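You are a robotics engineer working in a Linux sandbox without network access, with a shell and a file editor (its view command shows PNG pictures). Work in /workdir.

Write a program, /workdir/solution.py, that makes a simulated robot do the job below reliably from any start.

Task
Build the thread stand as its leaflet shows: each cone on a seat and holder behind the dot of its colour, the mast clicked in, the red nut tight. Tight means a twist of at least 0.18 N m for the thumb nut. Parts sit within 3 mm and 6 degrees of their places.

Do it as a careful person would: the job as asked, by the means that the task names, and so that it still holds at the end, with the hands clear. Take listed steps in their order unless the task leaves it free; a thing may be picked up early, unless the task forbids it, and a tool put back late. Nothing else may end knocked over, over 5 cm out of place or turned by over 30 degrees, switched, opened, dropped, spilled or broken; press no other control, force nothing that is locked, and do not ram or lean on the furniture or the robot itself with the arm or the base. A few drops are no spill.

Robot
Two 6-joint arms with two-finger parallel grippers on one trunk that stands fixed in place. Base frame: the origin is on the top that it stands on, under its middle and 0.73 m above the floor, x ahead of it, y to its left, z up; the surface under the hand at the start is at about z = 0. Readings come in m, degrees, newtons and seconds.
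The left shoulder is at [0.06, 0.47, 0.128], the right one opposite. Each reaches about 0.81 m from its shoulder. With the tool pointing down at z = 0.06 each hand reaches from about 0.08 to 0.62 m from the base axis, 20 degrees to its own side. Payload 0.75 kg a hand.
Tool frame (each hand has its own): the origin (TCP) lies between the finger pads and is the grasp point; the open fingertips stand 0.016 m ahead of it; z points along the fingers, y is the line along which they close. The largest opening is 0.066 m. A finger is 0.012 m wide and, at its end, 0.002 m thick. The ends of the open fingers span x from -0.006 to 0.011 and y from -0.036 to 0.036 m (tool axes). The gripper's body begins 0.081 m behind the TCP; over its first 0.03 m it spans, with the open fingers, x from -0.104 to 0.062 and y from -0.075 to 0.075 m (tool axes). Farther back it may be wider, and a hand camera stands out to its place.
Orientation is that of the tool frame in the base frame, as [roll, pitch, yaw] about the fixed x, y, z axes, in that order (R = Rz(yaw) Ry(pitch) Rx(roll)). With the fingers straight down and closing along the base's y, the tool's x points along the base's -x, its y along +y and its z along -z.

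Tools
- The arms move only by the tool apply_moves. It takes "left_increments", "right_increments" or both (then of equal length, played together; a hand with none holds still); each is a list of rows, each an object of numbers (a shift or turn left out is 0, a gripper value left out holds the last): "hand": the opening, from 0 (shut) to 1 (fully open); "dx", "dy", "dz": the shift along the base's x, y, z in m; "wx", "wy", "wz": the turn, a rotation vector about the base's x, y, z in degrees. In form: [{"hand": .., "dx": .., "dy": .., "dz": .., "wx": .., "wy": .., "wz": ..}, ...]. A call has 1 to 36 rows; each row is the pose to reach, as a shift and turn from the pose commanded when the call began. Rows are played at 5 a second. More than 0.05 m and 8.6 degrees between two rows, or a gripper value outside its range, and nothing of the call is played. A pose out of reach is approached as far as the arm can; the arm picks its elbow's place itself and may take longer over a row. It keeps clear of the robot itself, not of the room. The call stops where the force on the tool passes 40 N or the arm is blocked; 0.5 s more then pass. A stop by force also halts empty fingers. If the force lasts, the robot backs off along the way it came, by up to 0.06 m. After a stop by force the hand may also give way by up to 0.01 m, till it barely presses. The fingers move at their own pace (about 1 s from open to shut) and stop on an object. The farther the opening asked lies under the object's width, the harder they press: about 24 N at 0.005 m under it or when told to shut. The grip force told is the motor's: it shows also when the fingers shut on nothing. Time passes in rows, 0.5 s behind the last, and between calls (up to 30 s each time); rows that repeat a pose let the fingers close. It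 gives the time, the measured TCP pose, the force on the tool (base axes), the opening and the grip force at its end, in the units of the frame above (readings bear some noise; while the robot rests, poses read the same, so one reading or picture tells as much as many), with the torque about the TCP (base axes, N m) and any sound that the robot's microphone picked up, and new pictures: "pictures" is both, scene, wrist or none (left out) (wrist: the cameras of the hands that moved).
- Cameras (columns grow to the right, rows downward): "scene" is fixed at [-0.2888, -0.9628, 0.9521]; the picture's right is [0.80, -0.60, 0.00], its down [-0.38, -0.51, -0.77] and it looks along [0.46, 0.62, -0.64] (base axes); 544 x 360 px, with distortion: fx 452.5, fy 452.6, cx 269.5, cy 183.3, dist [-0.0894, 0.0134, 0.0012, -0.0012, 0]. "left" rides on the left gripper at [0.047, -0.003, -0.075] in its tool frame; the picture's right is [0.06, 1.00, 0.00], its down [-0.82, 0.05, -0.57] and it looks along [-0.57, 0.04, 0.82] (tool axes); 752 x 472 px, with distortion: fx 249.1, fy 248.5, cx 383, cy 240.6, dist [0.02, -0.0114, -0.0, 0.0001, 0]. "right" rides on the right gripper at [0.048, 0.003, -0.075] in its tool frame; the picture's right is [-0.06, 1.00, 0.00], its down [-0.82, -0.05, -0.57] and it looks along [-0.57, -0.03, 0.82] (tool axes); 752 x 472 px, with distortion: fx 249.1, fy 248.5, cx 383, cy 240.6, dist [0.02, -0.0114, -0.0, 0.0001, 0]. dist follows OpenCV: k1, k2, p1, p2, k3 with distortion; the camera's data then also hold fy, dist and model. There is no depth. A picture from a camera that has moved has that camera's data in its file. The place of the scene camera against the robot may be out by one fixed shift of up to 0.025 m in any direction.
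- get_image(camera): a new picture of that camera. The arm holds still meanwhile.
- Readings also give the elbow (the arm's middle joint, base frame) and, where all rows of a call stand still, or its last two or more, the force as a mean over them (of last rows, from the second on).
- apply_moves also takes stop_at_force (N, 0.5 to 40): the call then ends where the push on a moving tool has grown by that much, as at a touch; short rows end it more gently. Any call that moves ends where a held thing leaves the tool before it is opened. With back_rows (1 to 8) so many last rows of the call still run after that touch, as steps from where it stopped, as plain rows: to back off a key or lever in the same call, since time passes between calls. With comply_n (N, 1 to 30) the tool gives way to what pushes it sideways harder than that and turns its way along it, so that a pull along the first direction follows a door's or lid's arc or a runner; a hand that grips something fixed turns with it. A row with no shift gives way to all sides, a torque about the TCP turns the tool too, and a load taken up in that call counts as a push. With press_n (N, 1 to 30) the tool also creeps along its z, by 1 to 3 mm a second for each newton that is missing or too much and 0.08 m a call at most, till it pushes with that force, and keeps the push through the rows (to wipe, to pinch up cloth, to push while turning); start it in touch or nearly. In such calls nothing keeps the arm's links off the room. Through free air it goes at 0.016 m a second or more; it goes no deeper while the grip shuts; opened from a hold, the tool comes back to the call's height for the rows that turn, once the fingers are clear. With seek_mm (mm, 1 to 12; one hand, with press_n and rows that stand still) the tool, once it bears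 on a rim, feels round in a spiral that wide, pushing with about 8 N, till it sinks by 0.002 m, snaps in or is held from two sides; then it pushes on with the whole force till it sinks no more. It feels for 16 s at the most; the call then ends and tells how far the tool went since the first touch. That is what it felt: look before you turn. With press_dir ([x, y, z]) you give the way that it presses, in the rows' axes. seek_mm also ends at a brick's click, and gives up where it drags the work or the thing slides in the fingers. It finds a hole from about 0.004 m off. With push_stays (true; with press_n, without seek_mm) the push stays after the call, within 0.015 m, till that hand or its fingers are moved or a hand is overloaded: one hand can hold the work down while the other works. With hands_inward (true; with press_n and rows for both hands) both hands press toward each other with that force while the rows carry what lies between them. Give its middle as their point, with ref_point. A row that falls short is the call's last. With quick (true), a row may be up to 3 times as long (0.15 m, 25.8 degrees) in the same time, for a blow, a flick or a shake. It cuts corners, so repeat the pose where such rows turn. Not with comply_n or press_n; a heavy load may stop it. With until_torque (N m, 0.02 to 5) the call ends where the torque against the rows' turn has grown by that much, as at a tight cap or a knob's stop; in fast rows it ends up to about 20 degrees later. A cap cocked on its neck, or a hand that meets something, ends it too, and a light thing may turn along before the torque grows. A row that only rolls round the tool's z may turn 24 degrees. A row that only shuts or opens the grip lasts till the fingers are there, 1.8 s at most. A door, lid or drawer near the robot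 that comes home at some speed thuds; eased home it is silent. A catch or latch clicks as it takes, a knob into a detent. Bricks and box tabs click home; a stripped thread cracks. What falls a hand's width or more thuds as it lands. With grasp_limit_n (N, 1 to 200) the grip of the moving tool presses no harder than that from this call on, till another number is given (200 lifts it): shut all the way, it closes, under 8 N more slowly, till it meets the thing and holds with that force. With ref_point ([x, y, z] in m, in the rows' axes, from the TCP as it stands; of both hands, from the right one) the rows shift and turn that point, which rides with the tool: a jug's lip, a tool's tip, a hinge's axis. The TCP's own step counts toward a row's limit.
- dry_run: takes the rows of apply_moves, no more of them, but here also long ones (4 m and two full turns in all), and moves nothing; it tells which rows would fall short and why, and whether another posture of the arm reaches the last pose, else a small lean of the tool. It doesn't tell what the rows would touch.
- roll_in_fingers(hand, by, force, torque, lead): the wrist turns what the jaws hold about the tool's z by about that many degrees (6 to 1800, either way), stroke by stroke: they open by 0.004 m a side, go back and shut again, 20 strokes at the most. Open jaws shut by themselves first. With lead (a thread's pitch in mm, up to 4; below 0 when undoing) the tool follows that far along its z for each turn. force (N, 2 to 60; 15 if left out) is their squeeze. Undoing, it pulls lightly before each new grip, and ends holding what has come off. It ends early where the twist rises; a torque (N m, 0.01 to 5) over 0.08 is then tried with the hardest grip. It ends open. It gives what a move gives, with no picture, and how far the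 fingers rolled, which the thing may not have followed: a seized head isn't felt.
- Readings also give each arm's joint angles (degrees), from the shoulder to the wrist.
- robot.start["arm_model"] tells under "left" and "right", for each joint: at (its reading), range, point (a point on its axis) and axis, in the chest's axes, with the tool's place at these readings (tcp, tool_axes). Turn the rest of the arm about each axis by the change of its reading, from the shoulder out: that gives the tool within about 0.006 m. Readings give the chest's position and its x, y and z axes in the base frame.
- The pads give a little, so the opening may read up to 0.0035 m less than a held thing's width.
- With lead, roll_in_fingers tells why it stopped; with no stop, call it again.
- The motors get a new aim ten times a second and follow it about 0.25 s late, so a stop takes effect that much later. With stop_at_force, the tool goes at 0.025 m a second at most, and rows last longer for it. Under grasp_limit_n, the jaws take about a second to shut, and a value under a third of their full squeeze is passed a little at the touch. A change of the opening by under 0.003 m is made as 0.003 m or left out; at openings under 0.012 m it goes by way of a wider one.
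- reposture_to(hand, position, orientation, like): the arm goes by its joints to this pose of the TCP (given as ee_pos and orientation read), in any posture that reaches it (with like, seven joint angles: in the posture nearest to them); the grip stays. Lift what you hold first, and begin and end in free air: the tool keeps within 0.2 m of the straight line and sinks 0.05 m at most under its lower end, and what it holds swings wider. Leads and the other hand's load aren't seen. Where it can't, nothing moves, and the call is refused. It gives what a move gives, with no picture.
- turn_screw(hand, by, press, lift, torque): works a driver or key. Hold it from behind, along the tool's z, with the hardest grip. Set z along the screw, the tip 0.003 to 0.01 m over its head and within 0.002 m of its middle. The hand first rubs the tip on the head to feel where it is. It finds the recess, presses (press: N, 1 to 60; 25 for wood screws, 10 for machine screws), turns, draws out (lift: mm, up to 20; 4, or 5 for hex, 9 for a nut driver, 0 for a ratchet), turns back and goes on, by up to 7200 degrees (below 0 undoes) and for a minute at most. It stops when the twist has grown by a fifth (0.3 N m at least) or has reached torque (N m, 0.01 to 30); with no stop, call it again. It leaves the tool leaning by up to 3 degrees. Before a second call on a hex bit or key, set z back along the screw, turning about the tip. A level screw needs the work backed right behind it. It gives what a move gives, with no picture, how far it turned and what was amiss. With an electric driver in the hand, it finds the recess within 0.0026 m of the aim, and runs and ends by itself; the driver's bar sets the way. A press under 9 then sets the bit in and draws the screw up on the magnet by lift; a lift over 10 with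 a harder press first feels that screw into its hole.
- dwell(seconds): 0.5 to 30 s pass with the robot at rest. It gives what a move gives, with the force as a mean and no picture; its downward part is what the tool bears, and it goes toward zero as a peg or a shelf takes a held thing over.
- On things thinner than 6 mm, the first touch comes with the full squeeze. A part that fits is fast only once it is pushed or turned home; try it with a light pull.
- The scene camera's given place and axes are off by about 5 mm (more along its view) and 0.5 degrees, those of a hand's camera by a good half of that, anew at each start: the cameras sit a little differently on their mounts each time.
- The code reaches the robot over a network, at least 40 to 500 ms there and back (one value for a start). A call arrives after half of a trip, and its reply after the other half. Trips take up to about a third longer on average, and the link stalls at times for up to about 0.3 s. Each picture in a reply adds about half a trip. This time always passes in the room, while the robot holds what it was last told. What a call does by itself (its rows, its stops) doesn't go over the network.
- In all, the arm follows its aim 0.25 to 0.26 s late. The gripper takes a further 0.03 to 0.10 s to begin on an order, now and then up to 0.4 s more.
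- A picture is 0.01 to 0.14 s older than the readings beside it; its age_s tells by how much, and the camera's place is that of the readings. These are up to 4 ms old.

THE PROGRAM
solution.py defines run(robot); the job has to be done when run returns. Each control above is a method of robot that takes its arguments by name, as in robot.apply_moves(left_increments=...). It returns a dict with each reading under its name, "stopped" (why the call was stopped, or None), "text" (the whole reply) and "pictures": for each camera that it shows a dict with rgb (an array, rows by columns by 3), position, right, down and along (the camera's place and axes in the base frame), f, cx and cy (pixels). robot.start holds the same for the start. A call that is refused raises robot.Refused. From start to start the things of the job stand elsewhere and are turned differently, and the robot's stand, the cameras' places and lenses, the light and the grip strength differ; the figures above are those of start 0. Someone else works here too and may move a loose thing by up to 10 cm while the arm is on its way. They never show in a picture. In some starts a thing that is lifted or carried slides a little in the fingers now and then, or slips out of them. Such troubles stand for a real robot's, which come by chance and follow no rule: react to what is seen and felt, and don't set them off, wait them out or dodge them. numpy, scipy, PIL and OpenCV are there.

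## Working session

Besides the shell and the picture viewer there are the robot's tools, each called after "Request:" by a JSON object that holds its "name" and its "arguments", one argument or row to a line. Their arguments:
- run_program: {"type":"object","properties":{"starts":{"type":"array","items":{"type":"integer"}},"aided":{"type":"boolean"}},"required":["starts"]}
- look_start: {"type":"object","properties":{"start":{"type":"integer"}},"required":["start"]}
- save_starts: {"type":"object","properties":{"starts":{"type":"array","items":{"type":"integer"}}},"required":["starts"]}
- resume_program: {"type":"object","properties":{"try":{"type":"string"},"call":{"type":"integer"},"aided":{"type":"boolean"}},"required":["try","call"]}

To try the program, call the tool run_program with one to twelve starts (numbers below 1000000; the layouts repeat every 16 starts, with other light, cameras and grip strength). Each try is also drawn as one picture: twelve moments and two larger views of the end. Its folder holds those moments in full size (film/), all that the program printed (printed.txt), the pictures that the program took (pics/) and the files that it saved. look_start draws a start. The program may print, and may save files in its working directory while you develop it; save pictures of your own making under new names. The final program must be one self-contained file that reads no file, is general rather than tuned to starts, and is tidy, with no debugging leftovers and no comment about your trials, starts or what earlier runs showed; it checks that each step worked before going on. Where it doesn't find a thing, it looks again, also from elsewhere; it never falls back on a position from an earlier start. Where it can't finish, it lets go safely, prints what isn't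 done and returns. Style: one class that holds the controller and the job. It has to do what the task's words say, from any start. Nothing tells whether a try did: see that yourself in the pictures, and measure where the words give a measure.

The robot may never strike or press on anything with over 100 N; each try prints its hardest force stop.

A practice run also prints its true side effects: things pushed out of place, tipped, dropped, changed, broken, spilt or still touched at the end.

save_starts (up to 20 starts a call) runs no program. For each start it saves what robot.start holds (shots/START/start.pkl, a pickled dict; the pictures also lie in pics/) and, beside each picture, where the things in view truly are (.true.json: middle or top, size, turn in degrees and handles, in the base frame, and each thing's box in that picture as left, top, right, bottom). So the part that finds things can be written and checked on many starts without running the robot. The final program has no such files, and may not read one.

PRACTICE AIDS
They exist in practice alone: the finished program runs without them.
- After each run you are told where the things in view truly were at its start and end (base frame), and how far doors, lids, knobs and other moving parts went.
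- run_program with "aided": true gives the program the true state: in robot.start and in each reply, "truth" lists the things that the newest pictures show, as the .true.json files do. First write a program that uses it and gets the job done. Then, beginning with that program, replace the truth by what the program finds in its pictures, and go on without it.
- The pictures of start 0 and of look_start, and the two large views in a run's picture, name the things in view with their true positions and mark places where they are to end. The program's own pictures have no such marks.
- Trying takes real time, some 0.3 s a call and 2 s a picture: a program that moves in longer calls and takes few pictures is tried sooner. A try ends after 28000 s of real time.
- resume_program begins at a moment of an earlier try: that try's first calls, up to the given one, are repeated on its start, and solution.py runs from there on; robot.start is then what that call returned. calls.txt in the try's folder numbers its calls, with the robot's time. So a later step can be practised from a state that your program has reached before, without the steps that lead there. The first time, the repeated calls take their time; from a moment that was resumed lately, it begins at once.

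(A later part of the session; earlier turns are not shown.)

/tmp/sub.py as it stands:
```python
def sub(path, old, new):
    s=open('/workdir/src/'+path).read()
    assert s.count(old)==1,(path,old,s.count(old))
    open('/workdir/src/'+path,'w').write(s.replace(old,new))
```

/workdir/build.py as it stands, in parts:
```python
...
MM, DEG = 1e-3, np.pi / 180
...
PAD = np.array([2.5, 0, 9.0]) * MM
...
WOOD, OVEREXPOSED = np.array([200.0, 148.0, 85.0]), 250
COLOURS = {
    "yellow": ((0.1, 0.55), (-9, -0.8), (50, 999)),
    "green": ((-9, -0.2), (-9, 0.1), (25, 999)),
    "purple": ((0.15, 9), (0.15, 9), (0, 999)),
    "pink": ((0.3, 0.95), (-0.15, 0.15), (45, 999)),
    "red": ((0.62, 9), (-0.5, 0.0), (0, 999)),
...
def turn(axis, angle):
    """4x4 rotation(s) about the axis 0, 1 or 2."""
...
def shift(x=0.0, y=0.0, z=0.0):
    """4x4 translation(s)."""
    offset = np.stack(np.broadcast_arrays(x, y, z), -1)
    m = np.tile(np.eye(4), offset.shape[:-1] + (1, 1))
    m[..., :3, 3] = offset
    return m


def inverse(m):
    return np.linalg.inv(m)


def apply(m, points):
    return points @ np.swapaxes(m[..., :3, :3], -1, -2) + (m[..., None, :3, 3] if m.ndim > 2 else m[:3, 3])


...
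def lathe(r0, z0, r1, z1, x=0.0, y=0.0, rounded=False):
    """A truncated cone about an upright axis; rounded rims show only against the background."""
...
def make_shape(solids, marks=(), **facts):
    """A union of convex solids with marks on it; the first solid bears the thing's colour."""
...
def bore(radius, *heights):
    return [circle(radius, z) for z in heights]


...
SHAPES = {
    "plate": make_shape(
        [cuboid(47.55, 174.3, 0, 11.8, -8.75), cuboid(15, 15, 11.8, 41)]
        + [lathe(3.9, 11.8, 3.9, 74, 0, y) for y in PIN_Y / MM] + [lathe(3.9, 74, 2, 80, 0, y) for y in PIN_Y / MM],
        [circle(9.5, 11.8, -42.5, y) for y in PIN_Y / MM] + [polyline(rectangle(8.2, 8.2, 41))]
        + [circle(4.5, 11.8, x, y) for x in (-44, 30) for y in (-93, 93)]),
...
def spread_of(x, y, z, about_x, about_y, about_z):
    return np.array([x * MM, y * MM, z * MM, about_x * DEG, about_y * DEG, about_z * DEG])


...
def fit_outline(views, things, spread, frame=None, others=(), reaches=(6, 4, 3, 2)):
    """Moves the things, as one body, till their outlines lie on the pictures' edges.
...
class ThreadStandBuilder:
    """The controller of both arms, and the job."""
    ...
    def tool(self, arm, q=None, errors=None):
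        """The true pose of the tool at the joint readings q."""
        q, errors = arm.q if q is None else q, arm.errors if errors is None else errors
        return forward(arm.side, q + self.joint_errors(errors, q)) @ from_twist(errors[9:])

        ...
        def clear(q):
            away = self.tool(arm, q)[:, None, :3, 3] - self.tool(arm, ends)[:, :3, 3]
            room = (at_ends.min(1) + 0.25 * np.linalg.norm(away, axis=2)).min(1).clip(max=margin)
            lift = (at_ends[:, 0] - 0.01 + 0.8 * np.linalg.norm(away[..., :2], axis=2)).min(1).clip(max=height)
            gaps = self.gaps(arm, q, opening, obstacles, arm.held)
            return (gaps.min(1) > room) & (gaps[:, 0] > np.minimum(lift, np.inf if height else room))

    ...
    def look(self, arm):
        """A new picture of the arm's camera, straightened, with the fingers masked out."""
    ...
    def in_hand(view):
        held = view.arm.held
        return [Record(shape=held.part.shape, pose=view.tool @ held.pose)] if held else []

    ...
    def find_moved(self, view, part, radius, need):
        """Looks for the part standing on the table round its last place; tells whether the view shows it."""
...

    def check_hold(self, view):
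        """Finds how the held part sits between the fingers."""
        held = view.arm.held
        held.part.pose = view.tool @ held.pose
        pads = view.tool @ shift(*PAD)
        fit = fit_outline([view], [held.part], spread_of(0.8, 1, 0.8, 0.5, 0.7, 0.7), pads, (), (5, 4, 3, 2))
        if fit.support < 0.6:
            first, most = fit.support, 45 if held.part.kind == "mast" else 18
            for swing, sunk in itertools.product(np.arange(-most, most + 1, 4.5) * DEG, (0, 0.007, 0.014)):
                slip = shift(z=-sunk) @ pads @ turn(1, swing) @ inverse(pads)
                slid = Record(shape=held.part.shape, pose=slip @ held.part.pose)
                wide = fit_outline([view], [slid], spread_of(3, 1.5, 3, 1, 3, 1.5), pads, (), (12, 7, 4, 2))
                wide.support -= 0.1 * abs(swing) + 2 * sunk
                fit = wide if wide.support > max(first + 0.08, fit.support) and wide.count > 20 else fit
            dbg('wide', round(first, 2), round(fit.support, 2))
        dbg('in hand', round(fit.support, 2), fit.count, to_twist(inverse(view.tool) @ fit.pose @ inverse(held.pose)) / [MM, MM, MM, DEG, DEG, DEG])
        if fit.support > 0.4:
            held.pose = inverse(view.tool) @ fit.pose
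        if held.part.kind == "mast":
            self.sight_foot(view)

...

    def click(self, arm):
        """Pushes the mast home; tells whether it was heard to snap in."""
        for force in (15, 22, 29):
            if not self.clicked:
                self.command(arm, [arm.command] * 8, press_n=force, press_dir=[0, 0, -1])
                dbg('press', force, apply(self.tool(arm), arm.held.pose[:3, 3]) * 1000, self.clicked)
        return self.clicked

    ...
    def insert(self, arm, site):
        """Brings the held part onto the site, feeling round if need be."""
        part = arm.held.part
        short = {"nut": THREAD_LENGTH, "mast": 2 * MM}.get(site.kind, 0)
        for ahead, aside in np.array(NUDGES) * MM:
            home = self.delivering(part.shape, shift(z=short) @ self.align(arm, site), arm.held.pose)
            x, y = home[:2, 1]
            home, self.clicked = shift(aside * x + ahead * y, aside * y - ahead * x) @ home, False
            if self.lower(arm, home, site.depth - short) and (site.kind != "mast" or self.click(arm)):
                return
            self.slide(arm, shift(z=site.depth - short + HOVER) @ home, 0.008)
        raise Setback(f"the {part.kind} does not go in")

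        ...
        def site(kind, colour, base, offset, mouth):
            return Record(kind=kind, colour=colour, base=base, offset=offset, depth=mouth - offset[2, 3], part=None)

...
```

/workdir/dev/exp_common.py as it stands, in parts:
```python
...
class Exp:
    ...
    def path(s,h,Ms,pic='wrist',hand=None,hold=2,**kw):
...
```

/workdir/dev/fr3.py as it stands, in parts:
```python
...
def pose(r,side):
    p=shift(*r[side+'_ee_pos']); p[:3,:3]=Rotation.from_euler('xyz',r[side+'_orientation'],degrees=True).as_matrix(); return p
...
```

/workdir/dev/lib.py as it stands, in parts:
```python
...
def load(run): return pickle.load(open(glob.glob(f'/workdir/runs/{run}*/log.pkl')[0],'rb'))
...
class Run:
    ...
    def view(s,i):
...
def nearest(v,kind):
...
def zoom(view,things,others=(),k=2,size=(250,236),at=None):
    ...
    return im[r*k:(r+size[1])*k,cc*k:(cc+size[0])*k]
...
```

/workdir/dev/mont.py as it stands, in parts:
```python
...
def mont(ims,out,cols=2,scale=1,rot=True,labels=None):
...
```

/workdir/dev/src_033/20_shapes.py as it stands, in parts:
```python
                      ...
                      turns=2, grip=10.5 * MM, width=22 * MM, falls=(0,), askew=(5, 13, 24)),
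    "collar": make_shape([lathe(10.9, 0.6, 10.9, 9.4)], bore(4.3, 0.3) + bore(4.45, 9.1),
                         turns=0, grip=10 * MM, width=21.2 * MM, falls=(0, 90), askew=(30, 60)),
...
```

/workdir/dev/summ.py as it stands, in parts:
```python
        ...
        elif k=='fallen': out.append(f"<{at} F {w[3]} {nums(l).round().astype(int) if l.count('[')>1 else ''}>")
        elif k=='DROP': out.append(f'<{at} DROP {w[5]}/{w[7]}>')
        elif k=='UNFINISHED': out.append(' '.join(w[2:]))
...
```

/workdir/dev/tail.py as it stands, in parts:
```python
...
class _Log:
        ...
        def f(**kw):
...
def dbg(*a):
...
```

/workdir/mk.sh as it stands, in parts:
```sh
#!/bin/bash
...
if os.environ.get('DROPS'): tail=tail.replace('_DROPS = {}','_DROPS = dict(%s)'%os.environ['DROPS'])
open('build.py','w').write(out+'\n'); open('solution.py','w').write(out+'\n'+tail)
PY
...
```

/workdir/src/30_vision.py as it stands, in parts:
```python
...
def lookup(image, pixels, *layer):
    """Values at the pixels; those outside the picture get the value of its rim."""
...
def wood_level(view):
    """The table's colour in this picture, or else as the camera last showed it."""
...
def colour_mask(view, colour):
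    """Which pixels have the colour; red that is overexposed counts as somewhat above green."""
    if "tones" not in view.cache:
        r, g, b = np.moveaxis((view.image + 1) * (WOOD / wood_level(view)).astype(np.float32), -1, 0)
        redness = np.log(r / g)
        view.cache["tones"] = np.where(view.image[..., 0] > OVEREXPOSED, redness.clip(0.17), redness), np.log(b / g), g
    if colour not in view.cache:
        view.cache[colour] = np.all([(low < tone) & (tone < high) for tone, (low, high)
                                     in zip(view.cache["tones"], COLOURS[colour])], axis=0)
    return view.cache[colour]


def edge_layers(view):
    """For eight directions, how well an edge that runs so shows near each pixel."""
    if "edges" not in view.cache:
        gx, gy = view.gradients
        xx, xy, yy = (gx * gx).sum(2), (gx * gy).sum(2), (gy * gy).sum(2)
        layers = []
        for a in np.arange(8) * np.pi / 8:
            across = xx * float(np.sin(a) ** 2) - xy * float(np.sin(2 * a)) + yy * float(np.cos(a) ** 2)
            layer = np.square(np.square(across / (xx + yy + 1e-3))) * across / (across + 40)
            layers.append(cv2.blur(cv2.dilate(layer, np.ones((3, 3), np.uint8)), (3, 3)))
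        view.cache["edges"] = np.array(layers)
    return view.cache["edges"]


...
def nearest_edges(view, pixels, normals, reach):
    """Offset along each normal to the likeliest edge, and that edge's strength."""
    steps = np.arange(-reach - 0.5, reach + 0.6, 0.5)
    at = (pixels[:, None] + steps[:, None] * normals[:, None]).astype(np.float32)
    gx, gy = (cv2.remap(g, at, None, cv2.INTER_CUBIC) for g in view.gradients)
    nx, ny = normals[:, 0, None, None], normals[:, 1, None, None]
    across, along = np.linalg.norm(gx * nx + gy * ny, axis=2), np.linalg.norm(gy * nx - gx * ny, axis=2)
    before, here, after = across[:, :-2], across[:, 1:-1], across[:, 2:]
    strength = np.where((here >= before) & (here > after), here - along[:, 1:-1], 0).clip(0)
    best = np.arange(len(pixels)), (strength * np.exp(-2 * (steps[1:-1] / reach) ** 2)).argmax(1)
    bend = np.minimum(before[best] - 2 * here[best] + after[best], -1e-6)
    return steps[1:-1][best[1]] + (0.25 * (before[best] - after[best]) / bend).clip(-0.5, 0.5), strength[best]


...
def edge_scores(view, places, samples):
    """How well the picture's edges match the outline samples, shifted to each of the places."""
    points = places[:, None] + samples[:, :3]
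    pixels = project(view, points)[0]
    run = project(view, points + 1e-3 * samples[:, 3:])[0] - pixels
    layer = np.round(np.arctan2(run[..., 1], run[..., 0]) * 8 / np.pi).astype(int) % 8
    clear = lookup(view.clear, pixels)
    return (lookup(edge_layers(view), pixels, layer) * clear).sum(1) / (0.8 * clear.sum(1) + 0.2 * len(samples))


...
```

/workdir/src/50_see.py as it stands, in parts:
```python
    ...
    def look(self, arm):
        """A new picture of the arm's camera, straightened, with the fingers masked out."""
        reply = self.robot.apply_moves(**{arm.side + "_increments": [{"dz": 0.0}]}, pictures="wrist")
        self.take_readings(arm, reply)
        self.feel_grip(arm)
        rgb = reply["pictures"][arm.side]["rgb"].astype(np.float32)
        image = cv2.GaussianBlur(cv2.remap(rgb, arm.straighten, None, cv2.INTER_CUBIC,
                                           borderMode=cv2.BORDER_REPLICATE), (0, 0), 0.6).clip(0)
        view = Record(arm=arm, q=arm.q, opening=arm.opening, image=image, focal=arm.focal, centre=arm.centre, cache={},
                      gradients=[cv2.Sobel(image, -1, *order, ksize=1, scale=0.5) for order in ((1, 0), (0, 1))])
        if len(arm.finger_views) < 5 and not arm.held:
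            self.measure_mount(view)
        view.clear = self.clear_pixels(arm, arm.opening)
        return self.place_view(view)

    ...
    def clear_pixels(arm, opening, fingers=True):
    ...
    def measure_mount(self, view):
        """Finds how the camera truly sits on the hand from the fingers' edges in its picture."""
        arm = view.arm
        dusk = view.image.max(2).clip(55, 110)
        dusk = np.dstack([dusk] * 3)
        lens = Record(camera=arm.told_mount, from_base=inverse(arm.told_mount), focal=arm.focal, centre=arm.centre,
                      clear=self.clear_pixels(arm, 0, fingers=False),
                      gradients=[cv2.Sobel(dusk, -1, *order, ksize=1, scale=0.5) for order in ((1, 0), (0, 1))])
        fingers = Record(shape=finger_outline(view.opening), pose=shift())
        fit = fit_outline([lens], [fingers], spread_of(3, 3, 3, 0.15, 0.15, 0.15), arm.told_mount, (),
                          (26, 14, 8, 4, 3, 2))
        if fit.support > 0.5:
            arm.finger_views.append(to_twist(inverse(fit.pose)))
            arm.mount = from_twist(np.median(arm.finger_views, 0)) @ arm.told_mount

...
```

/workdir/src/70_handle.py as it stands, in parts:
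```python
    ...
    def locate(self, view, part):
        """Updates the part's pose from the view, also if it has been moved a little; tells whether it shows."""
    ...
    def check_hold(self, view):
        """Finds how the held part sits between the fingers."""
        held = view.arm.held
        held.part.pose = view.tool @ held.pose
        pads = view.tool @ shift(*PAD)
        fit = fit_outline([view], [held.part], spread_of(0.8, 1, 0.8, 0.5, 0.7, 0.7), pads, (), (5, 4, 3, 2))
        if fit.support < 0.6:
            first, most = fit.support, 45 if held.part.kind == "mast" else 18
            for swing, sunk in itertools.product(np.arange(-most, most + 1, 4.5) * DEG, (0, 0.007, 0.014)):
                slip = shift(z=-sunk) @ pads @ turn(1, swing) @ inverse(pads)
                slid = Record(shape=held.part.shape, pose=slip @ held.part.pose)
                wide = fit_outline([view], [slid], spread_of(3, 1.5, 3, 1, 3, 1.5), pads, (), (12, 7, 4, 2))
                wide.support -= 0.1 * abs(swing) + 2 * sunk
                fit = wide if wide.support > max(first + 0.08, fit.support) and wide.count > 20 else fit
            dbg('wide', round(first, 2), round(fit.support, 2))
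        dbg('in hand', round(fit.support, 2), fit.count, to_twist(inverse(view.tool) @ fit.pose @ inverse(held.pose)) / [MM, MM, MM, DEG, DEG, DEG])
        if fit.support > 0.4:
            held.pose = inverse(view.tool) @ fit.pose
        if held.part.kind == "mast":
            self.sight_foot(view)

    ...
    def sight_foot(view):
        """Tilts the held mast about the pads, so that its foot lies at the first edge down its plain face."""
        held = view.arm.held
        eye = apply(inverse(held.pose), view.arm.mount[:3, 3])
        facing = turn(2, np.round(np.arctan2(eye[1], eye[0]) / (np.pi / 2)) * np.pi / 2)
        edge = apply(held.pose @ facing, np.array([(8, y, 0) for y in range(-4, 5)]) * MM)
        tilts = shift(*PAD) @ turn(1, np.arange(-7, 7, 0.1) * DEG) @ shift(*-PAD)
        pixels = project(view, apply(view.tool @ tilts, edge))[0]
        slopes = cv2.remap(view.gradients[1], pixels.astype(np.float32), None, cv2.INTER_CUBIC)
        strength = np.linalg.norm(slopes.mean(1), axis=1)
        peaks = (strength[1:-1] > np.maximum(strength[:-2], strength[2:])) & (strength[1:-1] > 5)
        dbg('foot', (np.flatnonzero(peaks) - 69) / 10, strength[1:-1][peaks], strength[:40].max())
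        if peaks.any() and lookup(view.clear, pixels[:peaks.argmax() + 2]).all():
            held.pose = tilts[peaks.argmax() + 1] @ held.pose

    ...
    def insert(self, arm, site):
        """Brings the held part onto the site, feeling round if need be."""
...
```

```bash
cd /workdir && rm -rf runs/0[01]*/pics runs/02[0-4]*/pics; python3 - <<'E'
import sys; sys.path.insert(0,'/tmp')
from sub import sub
sub('30_vision.py','''    if "tones" not in view.cache:
        r, g, b = np.moveaxis((view.image + 1) * (WOOD / wood_level(view)).astype(np.float32), -1, 0)
        redness = np.log(r / g)
        view.cache["tones"] = np.where(view.image[..., 0] > OVEREXPOSED, redness.clip(0.17), redness), np.log(b / g), g
    if colour not in view.cache:
        view.cache[colour] = np.all([(low < tone) & (tone < high) for tone, (low, high)
                                     in zip(view.cache["tones"], COLOURS[colour])], axis=0)
    return view.cache[colour]
''','''    if view.colours is None:
        r, g, b = np.moveaxis((view.image + 1) * (WOOD / wood_level(view)).astype(np.float32), -1, 0)
        redness = np.log(r / g)
        tones = np.where(view.image[..., 0] > OVEREXPOSED, redness.clip(0.17), redness), np.log(b / g), g
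        view.colours = np.zeros(g.shape, np.uint16)
        for bit, ranges in enumerate(COLOURS.values()):
            inside = [(low < tone) & (tone < high) for tone, (low, high) in zip(tones, ranges)]
            view.colours[np.all(inside, axis=0)] |= 1 << bit
    return (view.colours & 1 << list(COLOURS).index(colour)) > 0
''')
sub('30_vision.py','''    """For eight directions, how well an edge that runs so shows near each pixel."""
    if "edges" not in view.cache:
        gx, gy = view.gradients
''','''    """For eight directions, how well (0 to 255) an edge that runs so shows near each pixel."""
    if view.edges is None:
        gx, gy = (cv2.Sobel(view.image, -1, *order, ksize=1, scale=0.5) for order in ((1, 0), (0, 1)))
''')
sub('30_vision.py','''        view.cache["edges"] = np.array(layers)
    return view.cache["edges"]
''','''        view.edges = (255 * np.array(layers)).round().astype(np.uint8)
    return view.edges


def gradients(view, pixels):
    """How each colour changes to the right and downward at a table of pixels."""
    at = (pixels + np.array([(1, 0), (0, 1), (-1, 0), (0, -1)])[:, None, None]).astype(np.float32)
    values = cv2.remap(view.image, np.vstack(at), None, cv2.INTER_CUBIC, borderMode=cv2.BORDER_REPLICATE)
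    ahead, behind = values.reshape(2, 2, *pixels.shape[:2], 3)
    return (ahead - behind) / 2
''')
sub('30_vision.py','''    at = (pixels[:, None] + steps[:, None] * normals[:, None]).astype(np.float32)
    gx, gy = (cv2.remap(g, at, None, cv2.INTER_CUBIC) for g in view.gradients)
''','''    gx, gy = gradients(view, pixels[:, None] + steps[:, None] * normals[:, None])
''')
sub('30_vision.py','''    return (lookup(edge_layers(view), pixels, layer) * clear).sum(1) / (0.8 * clear.sum(1) + 0.2 * len(samples))
''','''    return (lookup(edge_layers(view), pixels, layer) * clear).sum(1) / 255 / (0.8 * clear.sum(1) + 0.2 * len(samples))
''')
sub('50_see.py','''        view = Record(arm=arm, q=arm.q, opening=arm.opening, image=image, focal=arm.focal, centre=arm.centre, cache={},
                      gradients=[cv2.Sobel(image, -1, *order, ksize=1, scale=0.5) for order in ((1, 0), (0, 1))])
''','''        view = Record(arm=arm, q=arm.q, opening=arm.opening, image=image, focal=arm.focal, centre=arm.centre,
                      colours=None, edges=None)
''')
sub('50_see.py','''        dusk = view.image.max(2).clip(55, 110)
        dusk = np.dstack([dusk] * 3)
''','''        dusk = np.dstack([view.image.max(2).clip(55, 110)] * 3)
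''')
sub('50_see.py','''                      clear=self.clear_pixels(arm, 0, fingers=False),
                      gradients=[cv2.Sobel(dusk, -1, *order, ksize=1, scale=0.5) for order in ((1, 0), (0, 1))])
''','''                      image=dusk, clear=self.clear_pixels(arm, 0, fingers=False))
''')
sub('70_handle.py','''        slopes = cv2.remap(view.gradients[1], pixels.astype(np.float32), None, cv2.INTER_CUBIC)
        strength = np.linalg.norm(slopes.mean(1), axis=1)
''','''        strength = np.linalg.norm(gradients(view, pixels)[1].mean(1), axis=1)
''')
E
./mk.sh; python3 dev/mem2.py
```

```text
import 98
log 112
gauge_arm 174 13
gauge_arm 215 30
find_leaflet 294 30
find_parts 296 30
find_parts 296 30
survey 296 30 8.899760676
[[346.9, -450.5, 51.7], [291.6, -359.2, 50.7], [416.4, -338.8, 52.7], [357.4, 278.8, 4.8], [380.2, 150.0, 5.2], [576.2, 232.6, 4.9], [302.5, 194.0, 5.6], [148.9, 83.3, 17.4], [179.4, -37.2, 17.1], [232.5, 61.5, 17.2], [177.3, 213.9, 16.5], [258.2, -267.2, 9.7], [102.7, -71.5, 4.7], [291.6, -42.4, 5.8], [151.9, -258.0, 92.6], [488.5, -460.8, 51.9]]
```

```bash
cd /workdir && dev/x <<'E'
import re
obs=[];tab=[]
for d in sorted(glob.glob('/workdir/runs/03[1-5]*/dbg.txt')+glob.glob('/workdir/runs/025*/dbg.txt')):
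    name=d.split('/')[-2]
    if not os.path.exists(d.replace('dbg.txt','log.pkl')) or len(glob.glob(f'/workdir/runs/{name}*'))>1: continue
    t=open(d).read()
    ms=list(re.finditer(r'PLAN collar [^\n]* collar\n',t))
    if not ms: continue
    s=t[ms[-1].end():]; s=s[:s.find('PLAN')]
    al=re.findall(r'\[(\d+) \d+s\] align',s); lo=re.findall(r'\[(\d+) \d+s\] locate',s); ih=re.findall(r'\[(\d+) \d+s\] in hand',s)
    if not al: continue
    r=Run(name)
    for i in (ih[0],al[0]):
        v=r.view(int(i)); r.b.check_hold(v); h=r.b.in_hand(v); obs.append((v,h[0].pose))
    for i in lo[:2]:
        v=r.view(int(i)); c=nearest(v,'collar'); tab.append((v,shift(*c.pose[:2,3],0)))
for v,p in obs+tab: v.arm=None; v.things=None; v.held=None; v.image=v.image.astype(np.float16)
pickle.dump((obs,tab),open('/tmp/collar_obs.pkl','wb')); print(len(obs),len(tab))
E
cat > /tmp/cm.py <<'E'
obs,tab=pickle.load(open('/tmp/collar_obs.pkl','rb'))
for v,p in obs+tab: v.image=v.image.astype(np.float32)
def ev(name,sh):
    H=[fit_outline([v],[Record(shape=sh,pose=p)],spread_of(2,1,2,.5,.7,.7),v.tool@shift(*PAD),(),(5,4,3,2)) for v,p in obs]
    T=[fit_outline([v],[Record(shape=sh,pose=p)],spread_of(8,8,3,.6,.6,6),None,(),(9,6,4,3,2)) for v,p in tab]
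    hz=np.array([(inverse(v.tool)@f.pose)[2,3] for f,(v,p) in zip(H,obs)])*1000; tz=np.array([f.pose[2,3] for f in T])*1000
    print(name,'hand sup %.2f min %.2f n %d dz(pair) %.2f | table sup %.2f min %.2f n %d z %.2f+-%.2f pair %.2f'%(np.mean([f.support for f in H]),np.min([f.support for f in H]),np.mean([f.count for f in H]),np.std(hz[::2]-hz[1::2]),np.mean([f.support for f in T]),np.min([f.support for f in T]),np.mean([f.count for f in T]),tz.mean(),tz.std(),np.std(tz[::2]-tz[1::2])),'hand-table z %.2f'%(np.std(hz[1::2]-0)))
E
dev/x <<'E'
exec(open('/tmp/cm.py').read())
ev('now   ',SHAPES['collar'])
def dense(r,z,n=32):
    a=(np.arange(n)+.25)*2*np.pi/n; return np.c_[r*np.cos(a),r*np.sin(a),z+0*a,-np.sin(a),np.cos(a),0*a]
body=lambda R=10.9,z0=.6,z1=9.4,**k:lathe(R,z0,R,z1,**k)
ev('bore4.45',make_shape([body()],bore(4.45,.6,9.4)))
ev('bore4.3',make_shape([body()],bore(4.3,.6,9.4)))
ev('bore4.7/10',make_shape([body()],bore(4.7,0,10)))
ev('face  ',make_shape([body()],bore(10.4,0,10)))
ev('face+b',make_shape([body()],bore(10.4,0,10)+bore(4.45,.6,9.4)))
ev('dense',make_shape([body()],[dense(10.9,.6,16),dense(10.9,9.4,16)]))
ev('dense+b',make_shape([body()],[dense(10.9,.6,16),dense(10.9,9.4,16)]+bore(4.45,.6,9.4)))
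ev('round+face',make_shape([body(11,.5,9.5,rounded=True)],bore(10.5,0,10)))
ev('round+face+b',make_shape([body(11,.5,9.5,rounded=True)],bore(10.5,0,10)+bore(4.45,.5,9.5)))
ev('11',make_shape([body(11,.3,9.7)],bore(4.45,.3,9.7)))
E
```

```text
56 56
now    hand sup 0.87 min 0.62 n 15 dz(pair) 1.10 | table sup 0.87 min 0.53 n 29 z -0.20+-1.26 pair 1.75 hand-table z 2.23
bore4.45 hand sup 0.82 min 0.64 n 25 dz(pair) 1.14 | table sup 0.86 min 0.64 n 39 z -0.51+-1.10 pair 0.60 hand-table z 2.32
bore4.3 hand sup 0.83 min 0.60 n 25 dz(pair) 1.15 | table sup 0.85 min 0.62 n 39 z -0.36+-1.15 pair 0.62 hand-table z 2.35
bore4.7/10 hand sup 0.84 min 0.58 n 25 dz(pair) 1.12 | table sup 0.80 min 0.62 n 39 z -0.43+-1.08 pair 0.91 hand-table z 2.30
face   hand sup 0.90 min 0.68 n 28 dz(pair) 0.97 | table sup 0.86 min 0.46 n 48 z 0.59+-1.22 pair 1.34 hand-table z 2.33
face+b hand sup 0.85 min 0.63 n 38 dz(pair) 1.07 | table sup 0.84 min 0.42 n 58 z 0.34+-1.12 pair 0.67 hand-table z 2.37
dense hand sup 0.88 min 0.67 n 30 dz(pair) 1.08 | table sup 0.87 min 0.50 n 53 z -0.27+-1.40 pair 1.93 hand-table z 2.25
dense+b hand sup 0.84 min 0.70 n 40 dz(pair) 1.17 | table sup 0.87 min 0.47 n 63 z -0.36+-1.25 pair 1.05 hand-table z 2.36
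round+face hand sup 0.93 min 0.73 n 23 dz(pair) 0.93 | table sup 0.85 min 0.46 n 42 z -0.35+-1.16 pair 1.33 hand-table z 2.28
round+face+b hand sup 0.86 min 0.69 n 33 dz(pair) 1.01 | table sup 0.83 min 0.41 n 52 z -0.51+-0.96 pair 0.76 hand-table z 2.29
11 hand sup 0.81 min 0.62 n 25 dz(pair) 1.12 | table sup 0.86 min 0.67 n 39 z -1.80+-1.05 pair 0.60 hand-table z 2.27
```

```bash
cd /workdir && python3 - <<'E'
import sys; sys.path.insert(0,'/tmp')
from sub import sub
sub('20_shapes.py','bore(4.3, 0.3) + bore(4.45, 9.1),','bore(4.35, 0.6, 9.4),')
sub('70_handle.py','''first, most = fit.support, 45 if held.part.kind == "mast" else 18''','''first, most = fit.support, {"mast": 45, "collar": 90, "nut": 72}.get(held.part.kind, 18)''')
E
./mk.sh; cat > /tmp/oth.py <<'E'
import json
from PIL import Image
def cam(d,i):
    j=json.load(open(f'/workdir/runs/{d}/pics/{i}_right.json')); m=shift(*j['position']); m[:3,:3]=Rotation.from_matrix(np.transpose([j[k] for k in('right','down','along')])).as_matrix(); return m
def other(r,i0,d,i):
    v0=r.view(i0); arm=v0.arm; held=arm.held
    rep=dict(r.rb.reply); rep['pictures']={'right':dict(rep['pictures']['right'],rgb=np.array(Image.open(f'/workdir/runs/{d}/pics/{i}_right.png').convert('RGB')))}
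    tool=cam(d,i)@inverse(arm.told_mount); rep['right_ee_pos']=tool[:3,3]; rep['right_orientation']=Rotation.from_matrix(tool[:3,:3]).as_euler('xyz',degrees=True)
    r.rb.reply=rep; v=r.b.look(arm); v.things=v0.things; return v
E
dev/x <<'E'
exec(open('/tmp/oth.py').read())
r=Run('034_start206'); ims=[]; B.dbg=print; b=r.b
for i in (377,382,392,394):
    v=other(r,336,'033_start206',i); t=time.time(); b.check_hold(v); h=b.in_hand(v); print(i,time.time()-t,v.arm.held.pose[:3,3]*1000)
    ims.append(zoom(v,h,k=5,size=(76,76)))
mont(ims,'/tmp/m.png',cols=4,scale=1)
# the mast, searched for in the pictures of the try that lost it
r=Run('034_start201'); b=r.b
for i in (303,305,308,310,312,326,328,331,333):
    v=other(r,299,'033_start201',i); m=nearest(v,'mast'); print(i,end=' ')
    if i==303: print(b.locate(v,m))
    else: print(b.find_moved(v,m,.23,.5))
E
```

```text
in hand 0.6 25 [-0.19 -0.   -0.1  -0.01 -0.06 -0.  ]
377 0.00439763069152832 [ 2.56 -0.14 21.49]
in hand 0.64 25 [-0.44  0.   -0.98 -0.01 -0.12 -0.  ]
382 0.0037555694580078125 [ 2.29 -0.14 20.62]
wide 0.27 0.55
in hand 0.55 31 [  6.6    0.21  -5.93   0.05 -19.01   0.03]
392 0.3826124668121338 [ 2.19  0.05 15.39]
wide 0.19 0.68
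in hand 0.68 29 [-0.74  0.47  0.95 -0.35 26.69  0.26]
394 0.36545610427856445 [11.43  0.48 18.99]
303 locate mast 0.55 [-1.53  0.97  0.22  0.77  0.07 -0.57]
again 0.5 [  0.49  -0.68 -10.83]
True
305 again 0.45 [  0.8   -2.17 -10.67]
False
308 again 0.68 [  0.67  -1.56 -10.77]
True
310 again 0.41 [ -1.51  -3.82 -10.54]
False
312 again 0.58 [  0.82  -1.06 -11.16]
True
326 again 0.51 [ -0.26  -6.05 -10.65]
True
328 again 0.61 [  0.62  -0.95 -11.11]
True
331 again 0.3 [ 96.65  76.44 -10.73]
False
333 again 0.21 [ -64.74 -197.83  -10.16]
False
```

View /tmp/m.png

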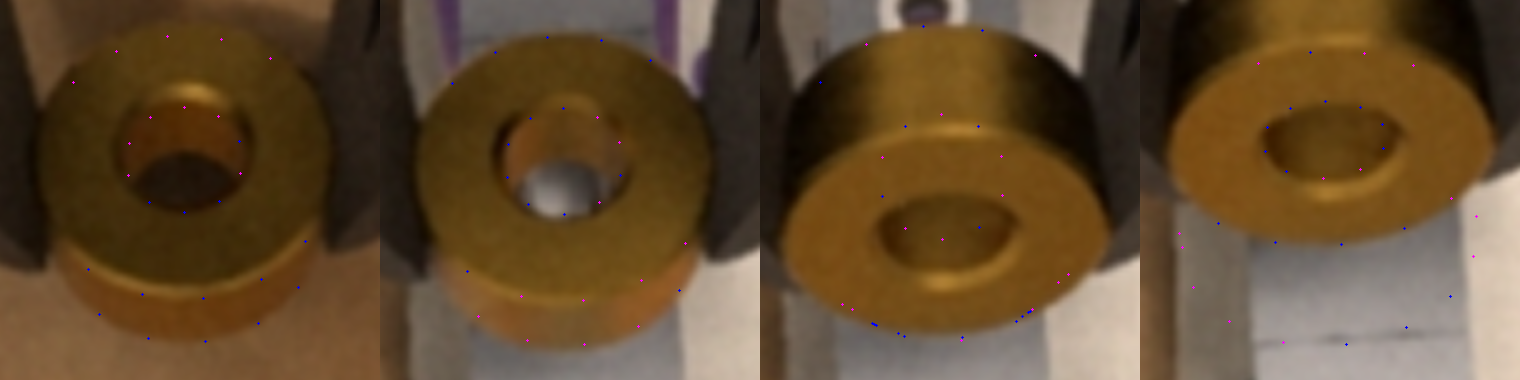

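```bash
cd /workdir && dev/x <<'E'
exec(open('/tmp/cm.py').read()); exec(open('/tmp/oth.py').read())
r=Run('034_start206')
for i in (377,382): v=other(r,336,'033_start206',i); obs.append((v,r.b.in_hand(v)[0].pose))
sh=SHAPES['collar']
for k in range(0,len(obs),2):
  out=[]
  for v,p in obs[k:k+2]:
    pads=v.tool@shift(*PAD); ray=apply(p,sh.middle)-v.camera[:3,3]; ray/=np.linalg.norm(ray)
    f0=fit_outline([v],[Record(shape=sh,pose=p)],spread_of(.8,1,.8,.5,.7,.7),pads,(),(5,4,3,2))
    F=[fit_outline([v],[Record(shape=sh,pose=shift(*ray*d*MM)@p)],spread_of(1,1,1,.5,.7,.7),pads,(),(5,4,3,2)) for d in (-6,-4,-2,0,2,4)]
    f=max(F,key=lambda f:f.support)
    out.append('%.2f z %.1f | '%(f0.support,(inverse(v.tool)@f0.pose)[2,3]*1000)+' '.join('%.2f'%f.support for f in F)+' d %+.1f'%((f.pose-f0.pose)[:3,3]@ray*1000))
  print('lean %3.0f'%(np.arctan2((inverse(v.tool)@p)[0,2],-(inverse(v.tool)@p)[2,2])/DEG),'   '.join(out))
E
```

```text
lean -10 0.80 z 22.5 | 0.64 0.56 0.76 0.80 0.77 0.62 d +0.1   0.84 z 23.0 | 0.64 0.68 0.80 0.84 0.84 0.92 d +2.6
lean -10 0.96 z 22.8 | 0.54 0.78 0.93 0.96 0.96 0.81 d +0.0   0.85 z 22.9 | 0.58 0.59 0.78 0.85 0.85 0.74 d +0.0
lean -10 0.76 z 23.3 | 0.67 0.67 0.80 0.76 0.80 0.64 d -1.2   0.68 z 23.1 | 0.54 0.58 0.72 0.68 0.56 0.46 d -1.5
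lean -20 0.81 z 21.5 | 0.48 0.58 0.81 0.81 0.81 0.69 d -1.2   0.81 z 21.7 | 0.56 0.73 0.85 0.81 0.77 0.73 d -1.2
lean  -9 0.83 z 19.4 | 0.52 0.71 0.79 0.83 0.88 0.68 d +1.4   0.83 z 19.4 | 0.50 0.62 0.83 0.83 0.92 0.79 d +1.3
lean  -0 0.83 z 18.9 | 0.88 0.92 0.88 0.88 0.62 0.56 d -2.8   0.79 z 18.9 | 0.92 0.96 0.92 0.83 0.67 0.72 d -2.6
lean  12 0.83 z 21.8 | 0.74 0.71 0.92 0.83 0.88 0.84 d -1.0   0.67 z 22.0 | 0.74 0.70 0.67 0.67 0.84 0.77 d +2.1
lean  -0 0.60 z 20.8 | 0.50 0.56 0.62 0.60 0.60 0.50 d -1.3   0.96 z 22.4 | 0.54 0.67 0.92 0.96 0.92 0.88 d +0.2
lean -10 0.84 z 21.3 | 0.64 0.60 0.84 0.84 0.84 0.68 d -1.0   0.88 z 21.6 | 0.56 0.64 0.88 0.88 0.88 0.76 d -1.0
lean  -0 0.68 z 20.4 | 0.83 0.92 0.88 0.72 0.56 0.48 d -3.1   0.79 z 20.2 | 0.92 0.96 0.92 0.79 0.60 0.48 d -2.6
lean -20 0.79 z 20.7 | 0.42 0.68 0.83 0.79 0.84 0.76 d +1.3   0.79 z 20.9 | 0.46 0.62 0.88 0.79 0.83 0.88 d +2.9
lean  -9 0.79 z 21.8 | 0.50 0.67 0.83 0.79 0.78 0.62 d -1.2   0.79 z 21.9 | 0.57 0.71 0.79 0.79 0.83 0.75 d +1.1
lean  11 0.92 z 25.2 | 0.58 0.88 0.88 0.92 1.00 0.73 d +1.4   0.92 z 25.6 | 0.83 0.72 0.84 0.92 0.92 0.85 d -0.0
lean -10 0.88 z 22.5 | 0.56 0.68 0.92 0.88 0.88 0.68 d -1.0   0.84 z 22.3 | 0.58 0.67 0.67 0.84 0.80 0.80 d -0.0
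lean -10 0.92 z 22.9 | 0.68 0.60 0.88 0.92 0.92 0.88 d +0.1   0.77 z 23.1 | 0.56 0.64 0.81 0.77 0.81 0.54 d -1.1
lean -20 0.88 z 20.2 | 0.56 0.76 0.88 0.88 0.88 0.64 d -1.3   0.68 z 20.1 | 0.40 0.52 0.64 0.68 0.64 0.48 d -0.0
lean  12 0.89 z 21.7 | 0.52 0.70 0.67 0.82 0.79 0.93 d +3.1   0.71 z 21.7 | 0.44 0.63 0.63 0.64 0.76 0.67 d +2.2
lean -10 0.79 z 20.6 | 0.58 0.58 0.72 0.79 0.80 0.64 d +1.4   0.71 z 20.7 | 0.48 0.64 0.71 0.71 0.75 0.68 d +1.2
lean -20 0.93 z 21.0 | 0.59 0.89 0.93 0.93 0.93 0.96 d +2.5   0.93 z 21.2 | 0.62 0.70 0.93 0.93 0.85 0.85 d -1.1
lean  12 0.72 z 21.3 | 0.61 0.75 0.79 0.72 0.73 0.63 d -1.7   0.73 z 21.2 | 0.58 0.75 0.76 0.73 0.81 0.69 d +1.6
lean  -9 0.83 z 19.4 | 0.58 0.75 0.75 0.83 0.68 0.52 d +0.0   0.92 z 19.1 | 0.58 0.67 0.88 0.92 0.83 0.80 d -0.0
lean  -0 0.72 z 20.2 | 0.46 0.62 0.72 0.72 0.72 0.52 d -1.5   0.88 z 20.3 | 0.46 0.79 0.92 0.88 0.83 0.72 d -1.1
lean  23 0.83 z 23.8 | 0.58 0.65 0.83 0.83 0.79 0.88 d +2.7   0.88 z 29.3 | 0.90 0.71 0.85 0.88 0.85 0.79 d -6.0
lean  -9 0.72 z 22.8 | 0.52 0.68 0.80 0.72 0.80 0.68 d -1.6   0.76 z 23.1 | 0.48 0.58 0.76 0.76 0.76 0.76 d -1.1
lean  -0 0.80 z 21.2 | 0.58 0.88 0.88 0.80 0.64 0.56 d -2.6   0.60 z 21.8 | 0.83 0.88 0.80 0.64 0.60 0.52 d -3.4
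lean -10 0.92 z 20.5 | 0.65 0.62 0.83 0.92 0.96 0.96 d +1.3   0.75 z 20.3 | 0.61 0.79 0.78 0.75 0.77 0.73 d -3.7
lean -20 0.81 z 22.6 | 0.48 0.70 0.74 0.78 0.85 0.63 d +1.3   0.81 z 22.6 | 0.65 0.65 0.78 0.81 0.81 0.74 d +0.0
lean  12 0.84 z 19.5 | 0.58 0.79 0.92 0.84 0.85 0.73 d -1.9   0.72 z 18.9 | 0.79 0.54 0.76 0.72 0.48 0.58 d -6.0
lean  -0 0.60 z 21.5 | 0.79 0.84 0.80 0.64 0.48 0.50 d -3.8   0.64 z 20.6 | 0.83 0.84 0.84 0.80 0.64 0.50 d -2.9
```

```bash
cd /workdir && dev/x <<'E'
import re
exec(open('/tmp/oth.py').read())
for name in ('031_start2030','031_start2061','034_start206','035_start216','032_start99'):
    t=open(f'/workdir/runs/{name}/dbg.txt').read(); r=Run(name); b=r.b
    ms=list(re.finditer(r'PLAN collar [^\n]* collar\n',t)); s=t[ms[-1].end():]; s=s[:s.find('PLAN')]
    lo=re.findall(r'\[(\d+) \d+s\] locate',s); ih=re.findall(r'\[(\d+) \d+s\] in hand',s)
    p=None; zs=[]
    for i in lo[:2]:
        v=r.view(int(i)); c=nearest(v,'collar'); zs.append(c.pose[2,3]*1000)
        if p is not None: c.pose=p
        b.locate(v,c); p=c.pose; zs.append(round(p[2,3]*1000,1))
    print(name,'old: start %.1f, after 1st %.1f; '%(zs[0],zs[2]),re.findall(r'locate \w+ (.*)',s)[1],'new:',zs[1],zs[3])
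    for i in ih[:2]:
        v=r.view(int(i)); h=b.in_hand(v)[0]; out=[]
        for sp in (.8,1.5,2.5):
            f=fit_outline([v],[h],spread_of(sp,1,sp,.5,.7,.7),v.tool@shift(*PAD),(),(5,4,3,2)); out.append('%.2f %s'%(f.support,((inverse(v.tool)@f.pose)[[0,2],3]*1000).round(1)))
        print('    ',(v.arm.held.pose[[0,2],3]*1000).round(1),*out)
E
dev/x <<'E'
exec(open('/tmp/cm.py').read())
sh=SHAPES['collar']
for sp in (.8,1.5,2.5):
    Z=np.array([(inverse(v.tool)@fit_outline([v],[Record(shape=sh,pose=p)],spread_of(sp,1,sp,.5,.7,.7),v.tool@shift(*PAD),(),(5,4,3,2)).pose-inverse(v.tool)@p)[2,3]*1000 for v,p in obs]); print(sp,Z.round(1))
E
```

```text
031_start2030 old: start 0.0, after 1st 0.7;  0.8 [ 0.06  0.87 -1.2  -0.13  0.03 -0.  ] new: 1.1 1.4
     [ 2.1 19.1] 0.88 [ 2.8 18.9] 0.88 [ 3.1 18.2] 0.92 [ 3.3 17.7]
     [ 2.  19.1] 0.83 [ 2.8 18.8] 0.92 [ 3.3 18. ] 0.92 [ 3.5 17.6]
031_start2061 old: start 0.0, after 1st -0.4;  0.8 [ 0.35  1.18 -1.32 -0.11  0.09 -0.01] new: -0.2 0.3
     [ 2.3 20.7] 0.64 [ 2.9 20.6] 0.80 [ 3.4 19.8] 0.88 [ 3.7 19.1]
     [ 2.7 20.6] 0.83 [ 3.1 20.1] 0.92 [ 3.6 19.1] 0.92 [ 3.8 18.7]
034_start206 old: start 0.0, after 1st -1.1;  0.77 [-0.13  0.22  0.26 -0.09  0.02 -0.01] new: 0.5 1.3
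     [ 2.7 21.4] 0.80 [ 3.5 21.1] 0.80 [ 3.9 20.3] 0.88 [ 4.1 19.8]
     [ 2.8 21.6] 0.64 [ 2.9 21.6] 0.76 [ 4.  20.1] 0.80 [ 4.2 19.7]
035_start216 old: start -0.7, after 1st -3.9;  0.86 [-0.23  0.38  1.64 -0.07 -0.09  0.02] new: -1.9 -2.3
     [-0.1 19.6] 0.84 [ 0.  19.6] 0.85 [ 0.  19.6] 0.84 [ 0.2 19.3]
     [-0.  19.5] 0.68 [ 0.2 19.3] 0.72 [ 0.6 18.6] 0.80 [ 0.9 17.9]
032_start99 old: start -0.4, after 1st 0.6;  0.83 [-0.24 -0.01  0.63 -0.11  0.03  0.01] new: 0.4 0.6
     [ 0.2 23.3] 0.83 [-0.3 23.6] 0.83 [-0.5 24. ] 0.83 [-0.6 24.1]
     [-0.3 23.6] 0.65 [-0.4 23.9] 0.71 [-0.6 24.2] 0.71 [-0.7 24.4]
0.8 [ 0.2  0.3  0.2  0.1  0.3  0.   0.1  0.2  0.1  0.1 -0.1 -0.4  0.2  0.2  0.   0.6 -0.1  0.1 -0.2 -0.4  0.   0.1  0.   0.1 -0.3 -0.   0.1 -0.   0.3  0.2  0.1  0.   0.5  0.3  0.2  0.1  0.1
  0.2 -0.  -0.1  0.  -0.  -0.  -0.   0.2  0.3  0.2  0.2 -0.4  0.   0.5  0.1 -0.   0.1 -0.  -0.2]
1.5 [ 0.3  0.4  0.2  0.2  0.5  0.1  0.1  0.3  0.2  0.2 -0.9 -1.3  0.4  0.5  0.   1.  -0.1  0.1 -1.  -1.4  0.1  0.2  0.   0.1 -0.5 -0.1  0.1 -0.   0.6  0.3  0.1  0.   1.4  0.8  0.4  0.2  0.2
  0.3 -0.1 -0.1  0.  -0.1 -0.1  0.   0.5  0.5  0.3  0.4 -1.3 -1.6  1.   0.3 -0.1  0.1 -0.  -0.7]
2.5 [ 0.5  0.5  0.3  0.3  0.7  0.1  0.2  0.3  0.3  0.2 -1.4 -1.7  0.5  1.6  0.   1.2 -0.2  0.2 -1.5 -2.   0.1  0.3  0.   0.2 -0.7 -0.1  0.2 -0.   0.7  0.4  0.1  0.   2.1  1.8  0.5  0.3  0.2
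  0.3 -0.2 -0.2  0.1 -0.1 -0.2  0.   0.6  0.6  0.5  0.4 -1.7 -2.   1.3  0.4 -0.2  0.1 -0.1 -1.2]
```

```bash
cd /workdir && python3 - <<'E'
import sys; sys.path.insert(0,'/tmp')
from sub import sub
sub('70_handle.py','''        pads = view.tool @ shift(*PAD)
        fit = fit_outline([view], [held.part], spread_of(0.8, 1, 0.8, 0.5, 0.7, 0.7), pads, (), (5, 4, 3, 2))
''','''        pads, play = view.tool @ shift(*PAD), 0.8
        if held.part.kind == "collar":  # it is so low that only the fingers' tips hold it
            pads, play = pads @ shift(z=6 * MM), 2.5
        fit = fit_outline([view], [held.part], spread_of(play, 1, play, 0.5, 0.7, 0.7), pads, (), (5, 4, 3, 2))
''')
E
./mk.sh; dev/x <<'E'
exec(open('/tmp/oth.py').read())
r=Run('034_start206'); ims=[]; B.dbg=print; b=r.b
for i in (377,382,392,394):
    v=other(r,336,'033_start206',i); t=time.time(); b.check_hold(v); h=b.in_hand(v); print(i,time.time()-t,v.arm.held.pose[:3,3]*1000)
    ims.append(zoom(v,h,k=5,size=(76,76)))
mont(ims,'/tmp/m.png',cols=4,scale=1)
v=other(r,336,'033_start206',392); h=b.in_hand(v)[0]; pads=v.tool@shift(*PAD)@shift(z=.006)
for sw in range(-90,91,9):
    f=fit_outline([v],[Record(shape=h.shape,pose=pads@turn(1,sw*DEG)@inverse(pads)@h.pose)],spread_of(3,1.5,3,1,3,1.5),pads,(),(12,7,4,2)); print(sw,round(f.support,2),f.count,end=' | ')
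E
```

```text
in hand 0.84 25 [ 0.62  0.02 -2.53 -0.02 -0.14 -0.  ]
377 0.0043408870697021484 [ 3.33 -0.11 19.07]
in hand 0.8 25 [ 0.63  0.02 -2.95 -0.03 -0.02  0.  ]
382 0.003738880157470703 [ 3.4  -0.11 18.64]
wide 0.24 0.78
in hand 0.78 24 [ 20.83   0.11   0.52  -0.12 -74.92  -0.13]
392 0.3843269348144531 [0.71 0.03 8.82]
wide 0.38 0.7
in hand 0.7 24 [ 20.78   0.07   0.44  -0.14 -74.39  -0.15]
394 0.37532734870910645 [ 0.73 -0.    8.92]
-90 0.62 24 | -81 0.83 24 | -72 0.79 24 | -63 0.5 24 | -54 0.38 24 | -45 0.42 24 | -36 0.59 32 | -27 0.4 20 | -18 0.61 31 | -9 0.33 24 | 0 0.29 24 | 9 0.08 24 | 18 0.38 24 | 27 0.31 26 | 36 0.42 26 | 45 0.32 25 | 54 0.33 24 | 63 0.67 24 | 72 0.57 28 | 81 0.36 28 | 90 0.3 27 | 
```

View /tmp/m.png

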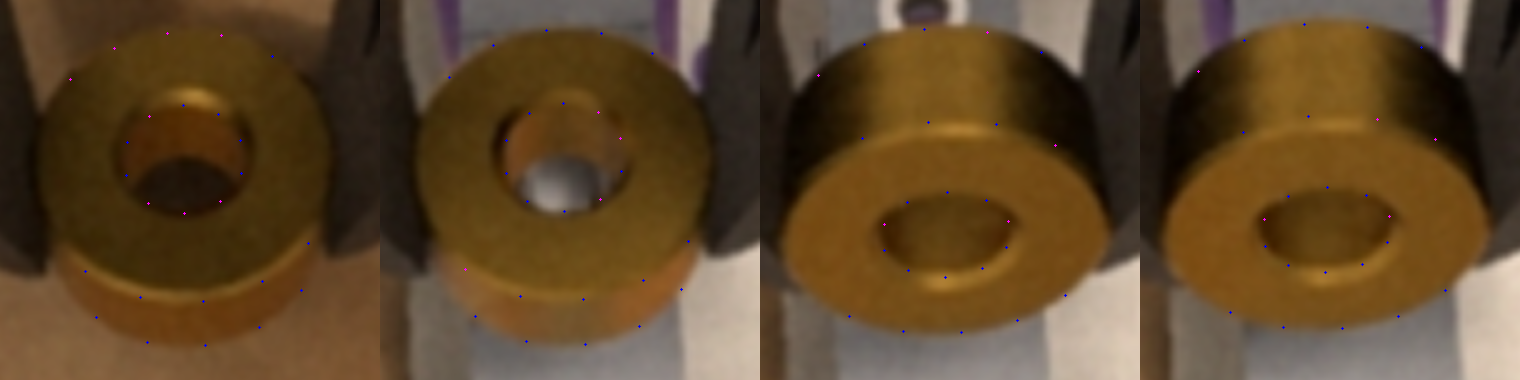

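```bash
cd /workdir && python3 - <<'E'
import sys; sys.path.insert(0,'/tmp')
from sub import sub
sub('70_handle.py','''    def check_hold(self, view):
''','''    def check_hold(self, view, others=()):
''')
sub('70_handle.py','''spread_of(play, 1, play, 0.5, 0.7, 0.7), pads, (), (5, 4, 3, 2))''','''spread_of(play, 1, play, 0.5, 0.7, 0.7), pads, others, (5, 4, 3, 2))''')
sub('70_handle.py','''spread_of(3, 1.5, 3, 1, 3, 1.5), pads, (), (12, 7, 4, 2))''','''spread_of(3, 1.5, 3, 1, 3, 1.5), pads, others, (12, 7, 4, 2))''')
sub('70_handle.py','''    def click(self, arm):
''','''    def has_taken(self, arm, site):
        """Whether the lowered part is truly in: the mast has to click, and the collar may have swivelled aside."""
        if site.kind == "collar":
            self.check_hold(self.look(arm), [site.base])
            return (self.tool(arm) @ arm.held.pose)[2, 2] > np.cos(25 * DEG)
        return site.kind != "mast" or self.click(arm)

    def click(self, arm):
''')
sub('70_handle.py','''and (site.kind != "mast" or self.click(arm)):''','''and self.has_taken(arm, site):''')
E
cat >> dev/tail.py <<'E'
_MISS = {}
_lower = ThreadStandBuilder.lower
def _lo(s, arm, home, depth):
    p = arm.held.part
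    if _MISS.get(p.kind, 0) > 0 and depth > 0:
        _MISS[p.kind] -= 1; d = _RNG.choice([-5, -3.5, 3.5, 5]); x, y = home[:2, 1]; dbg('MISS', d); home = shift(d * MM * y, -d * MM * x) @ home
    return _lower(s, arm, home, depth)
ThreadStandBuilder.lower = _lo
E
python3 - <<'E'
s=open('/workdir/mk.sh').read()
s=s.replace("open('build.py'","if os.environ.get('MISS'): tail=tail.replace('_MISS = {}','_MISS = dict(%s)'%os.environ['MISS'])\nopen('build.py'")
open('/workdir/mk.sh','w').write(s)
s=open('/workdir/dev/summ.py').read()
s=s.replace("        elif k=='DROP'","        elif k=='MISS': out.append(f'<{at} MISS {w[3]}>')\n        elif k=='DROP'")
open('/workdir/dev/summ.py','w').write(s)
E
MISS=collar=1,nut=1 ./mk.sh; grep -n "^_MISS" solution.py
```

```text
1796:_MISS = dict(collar=1,nut=1)
```

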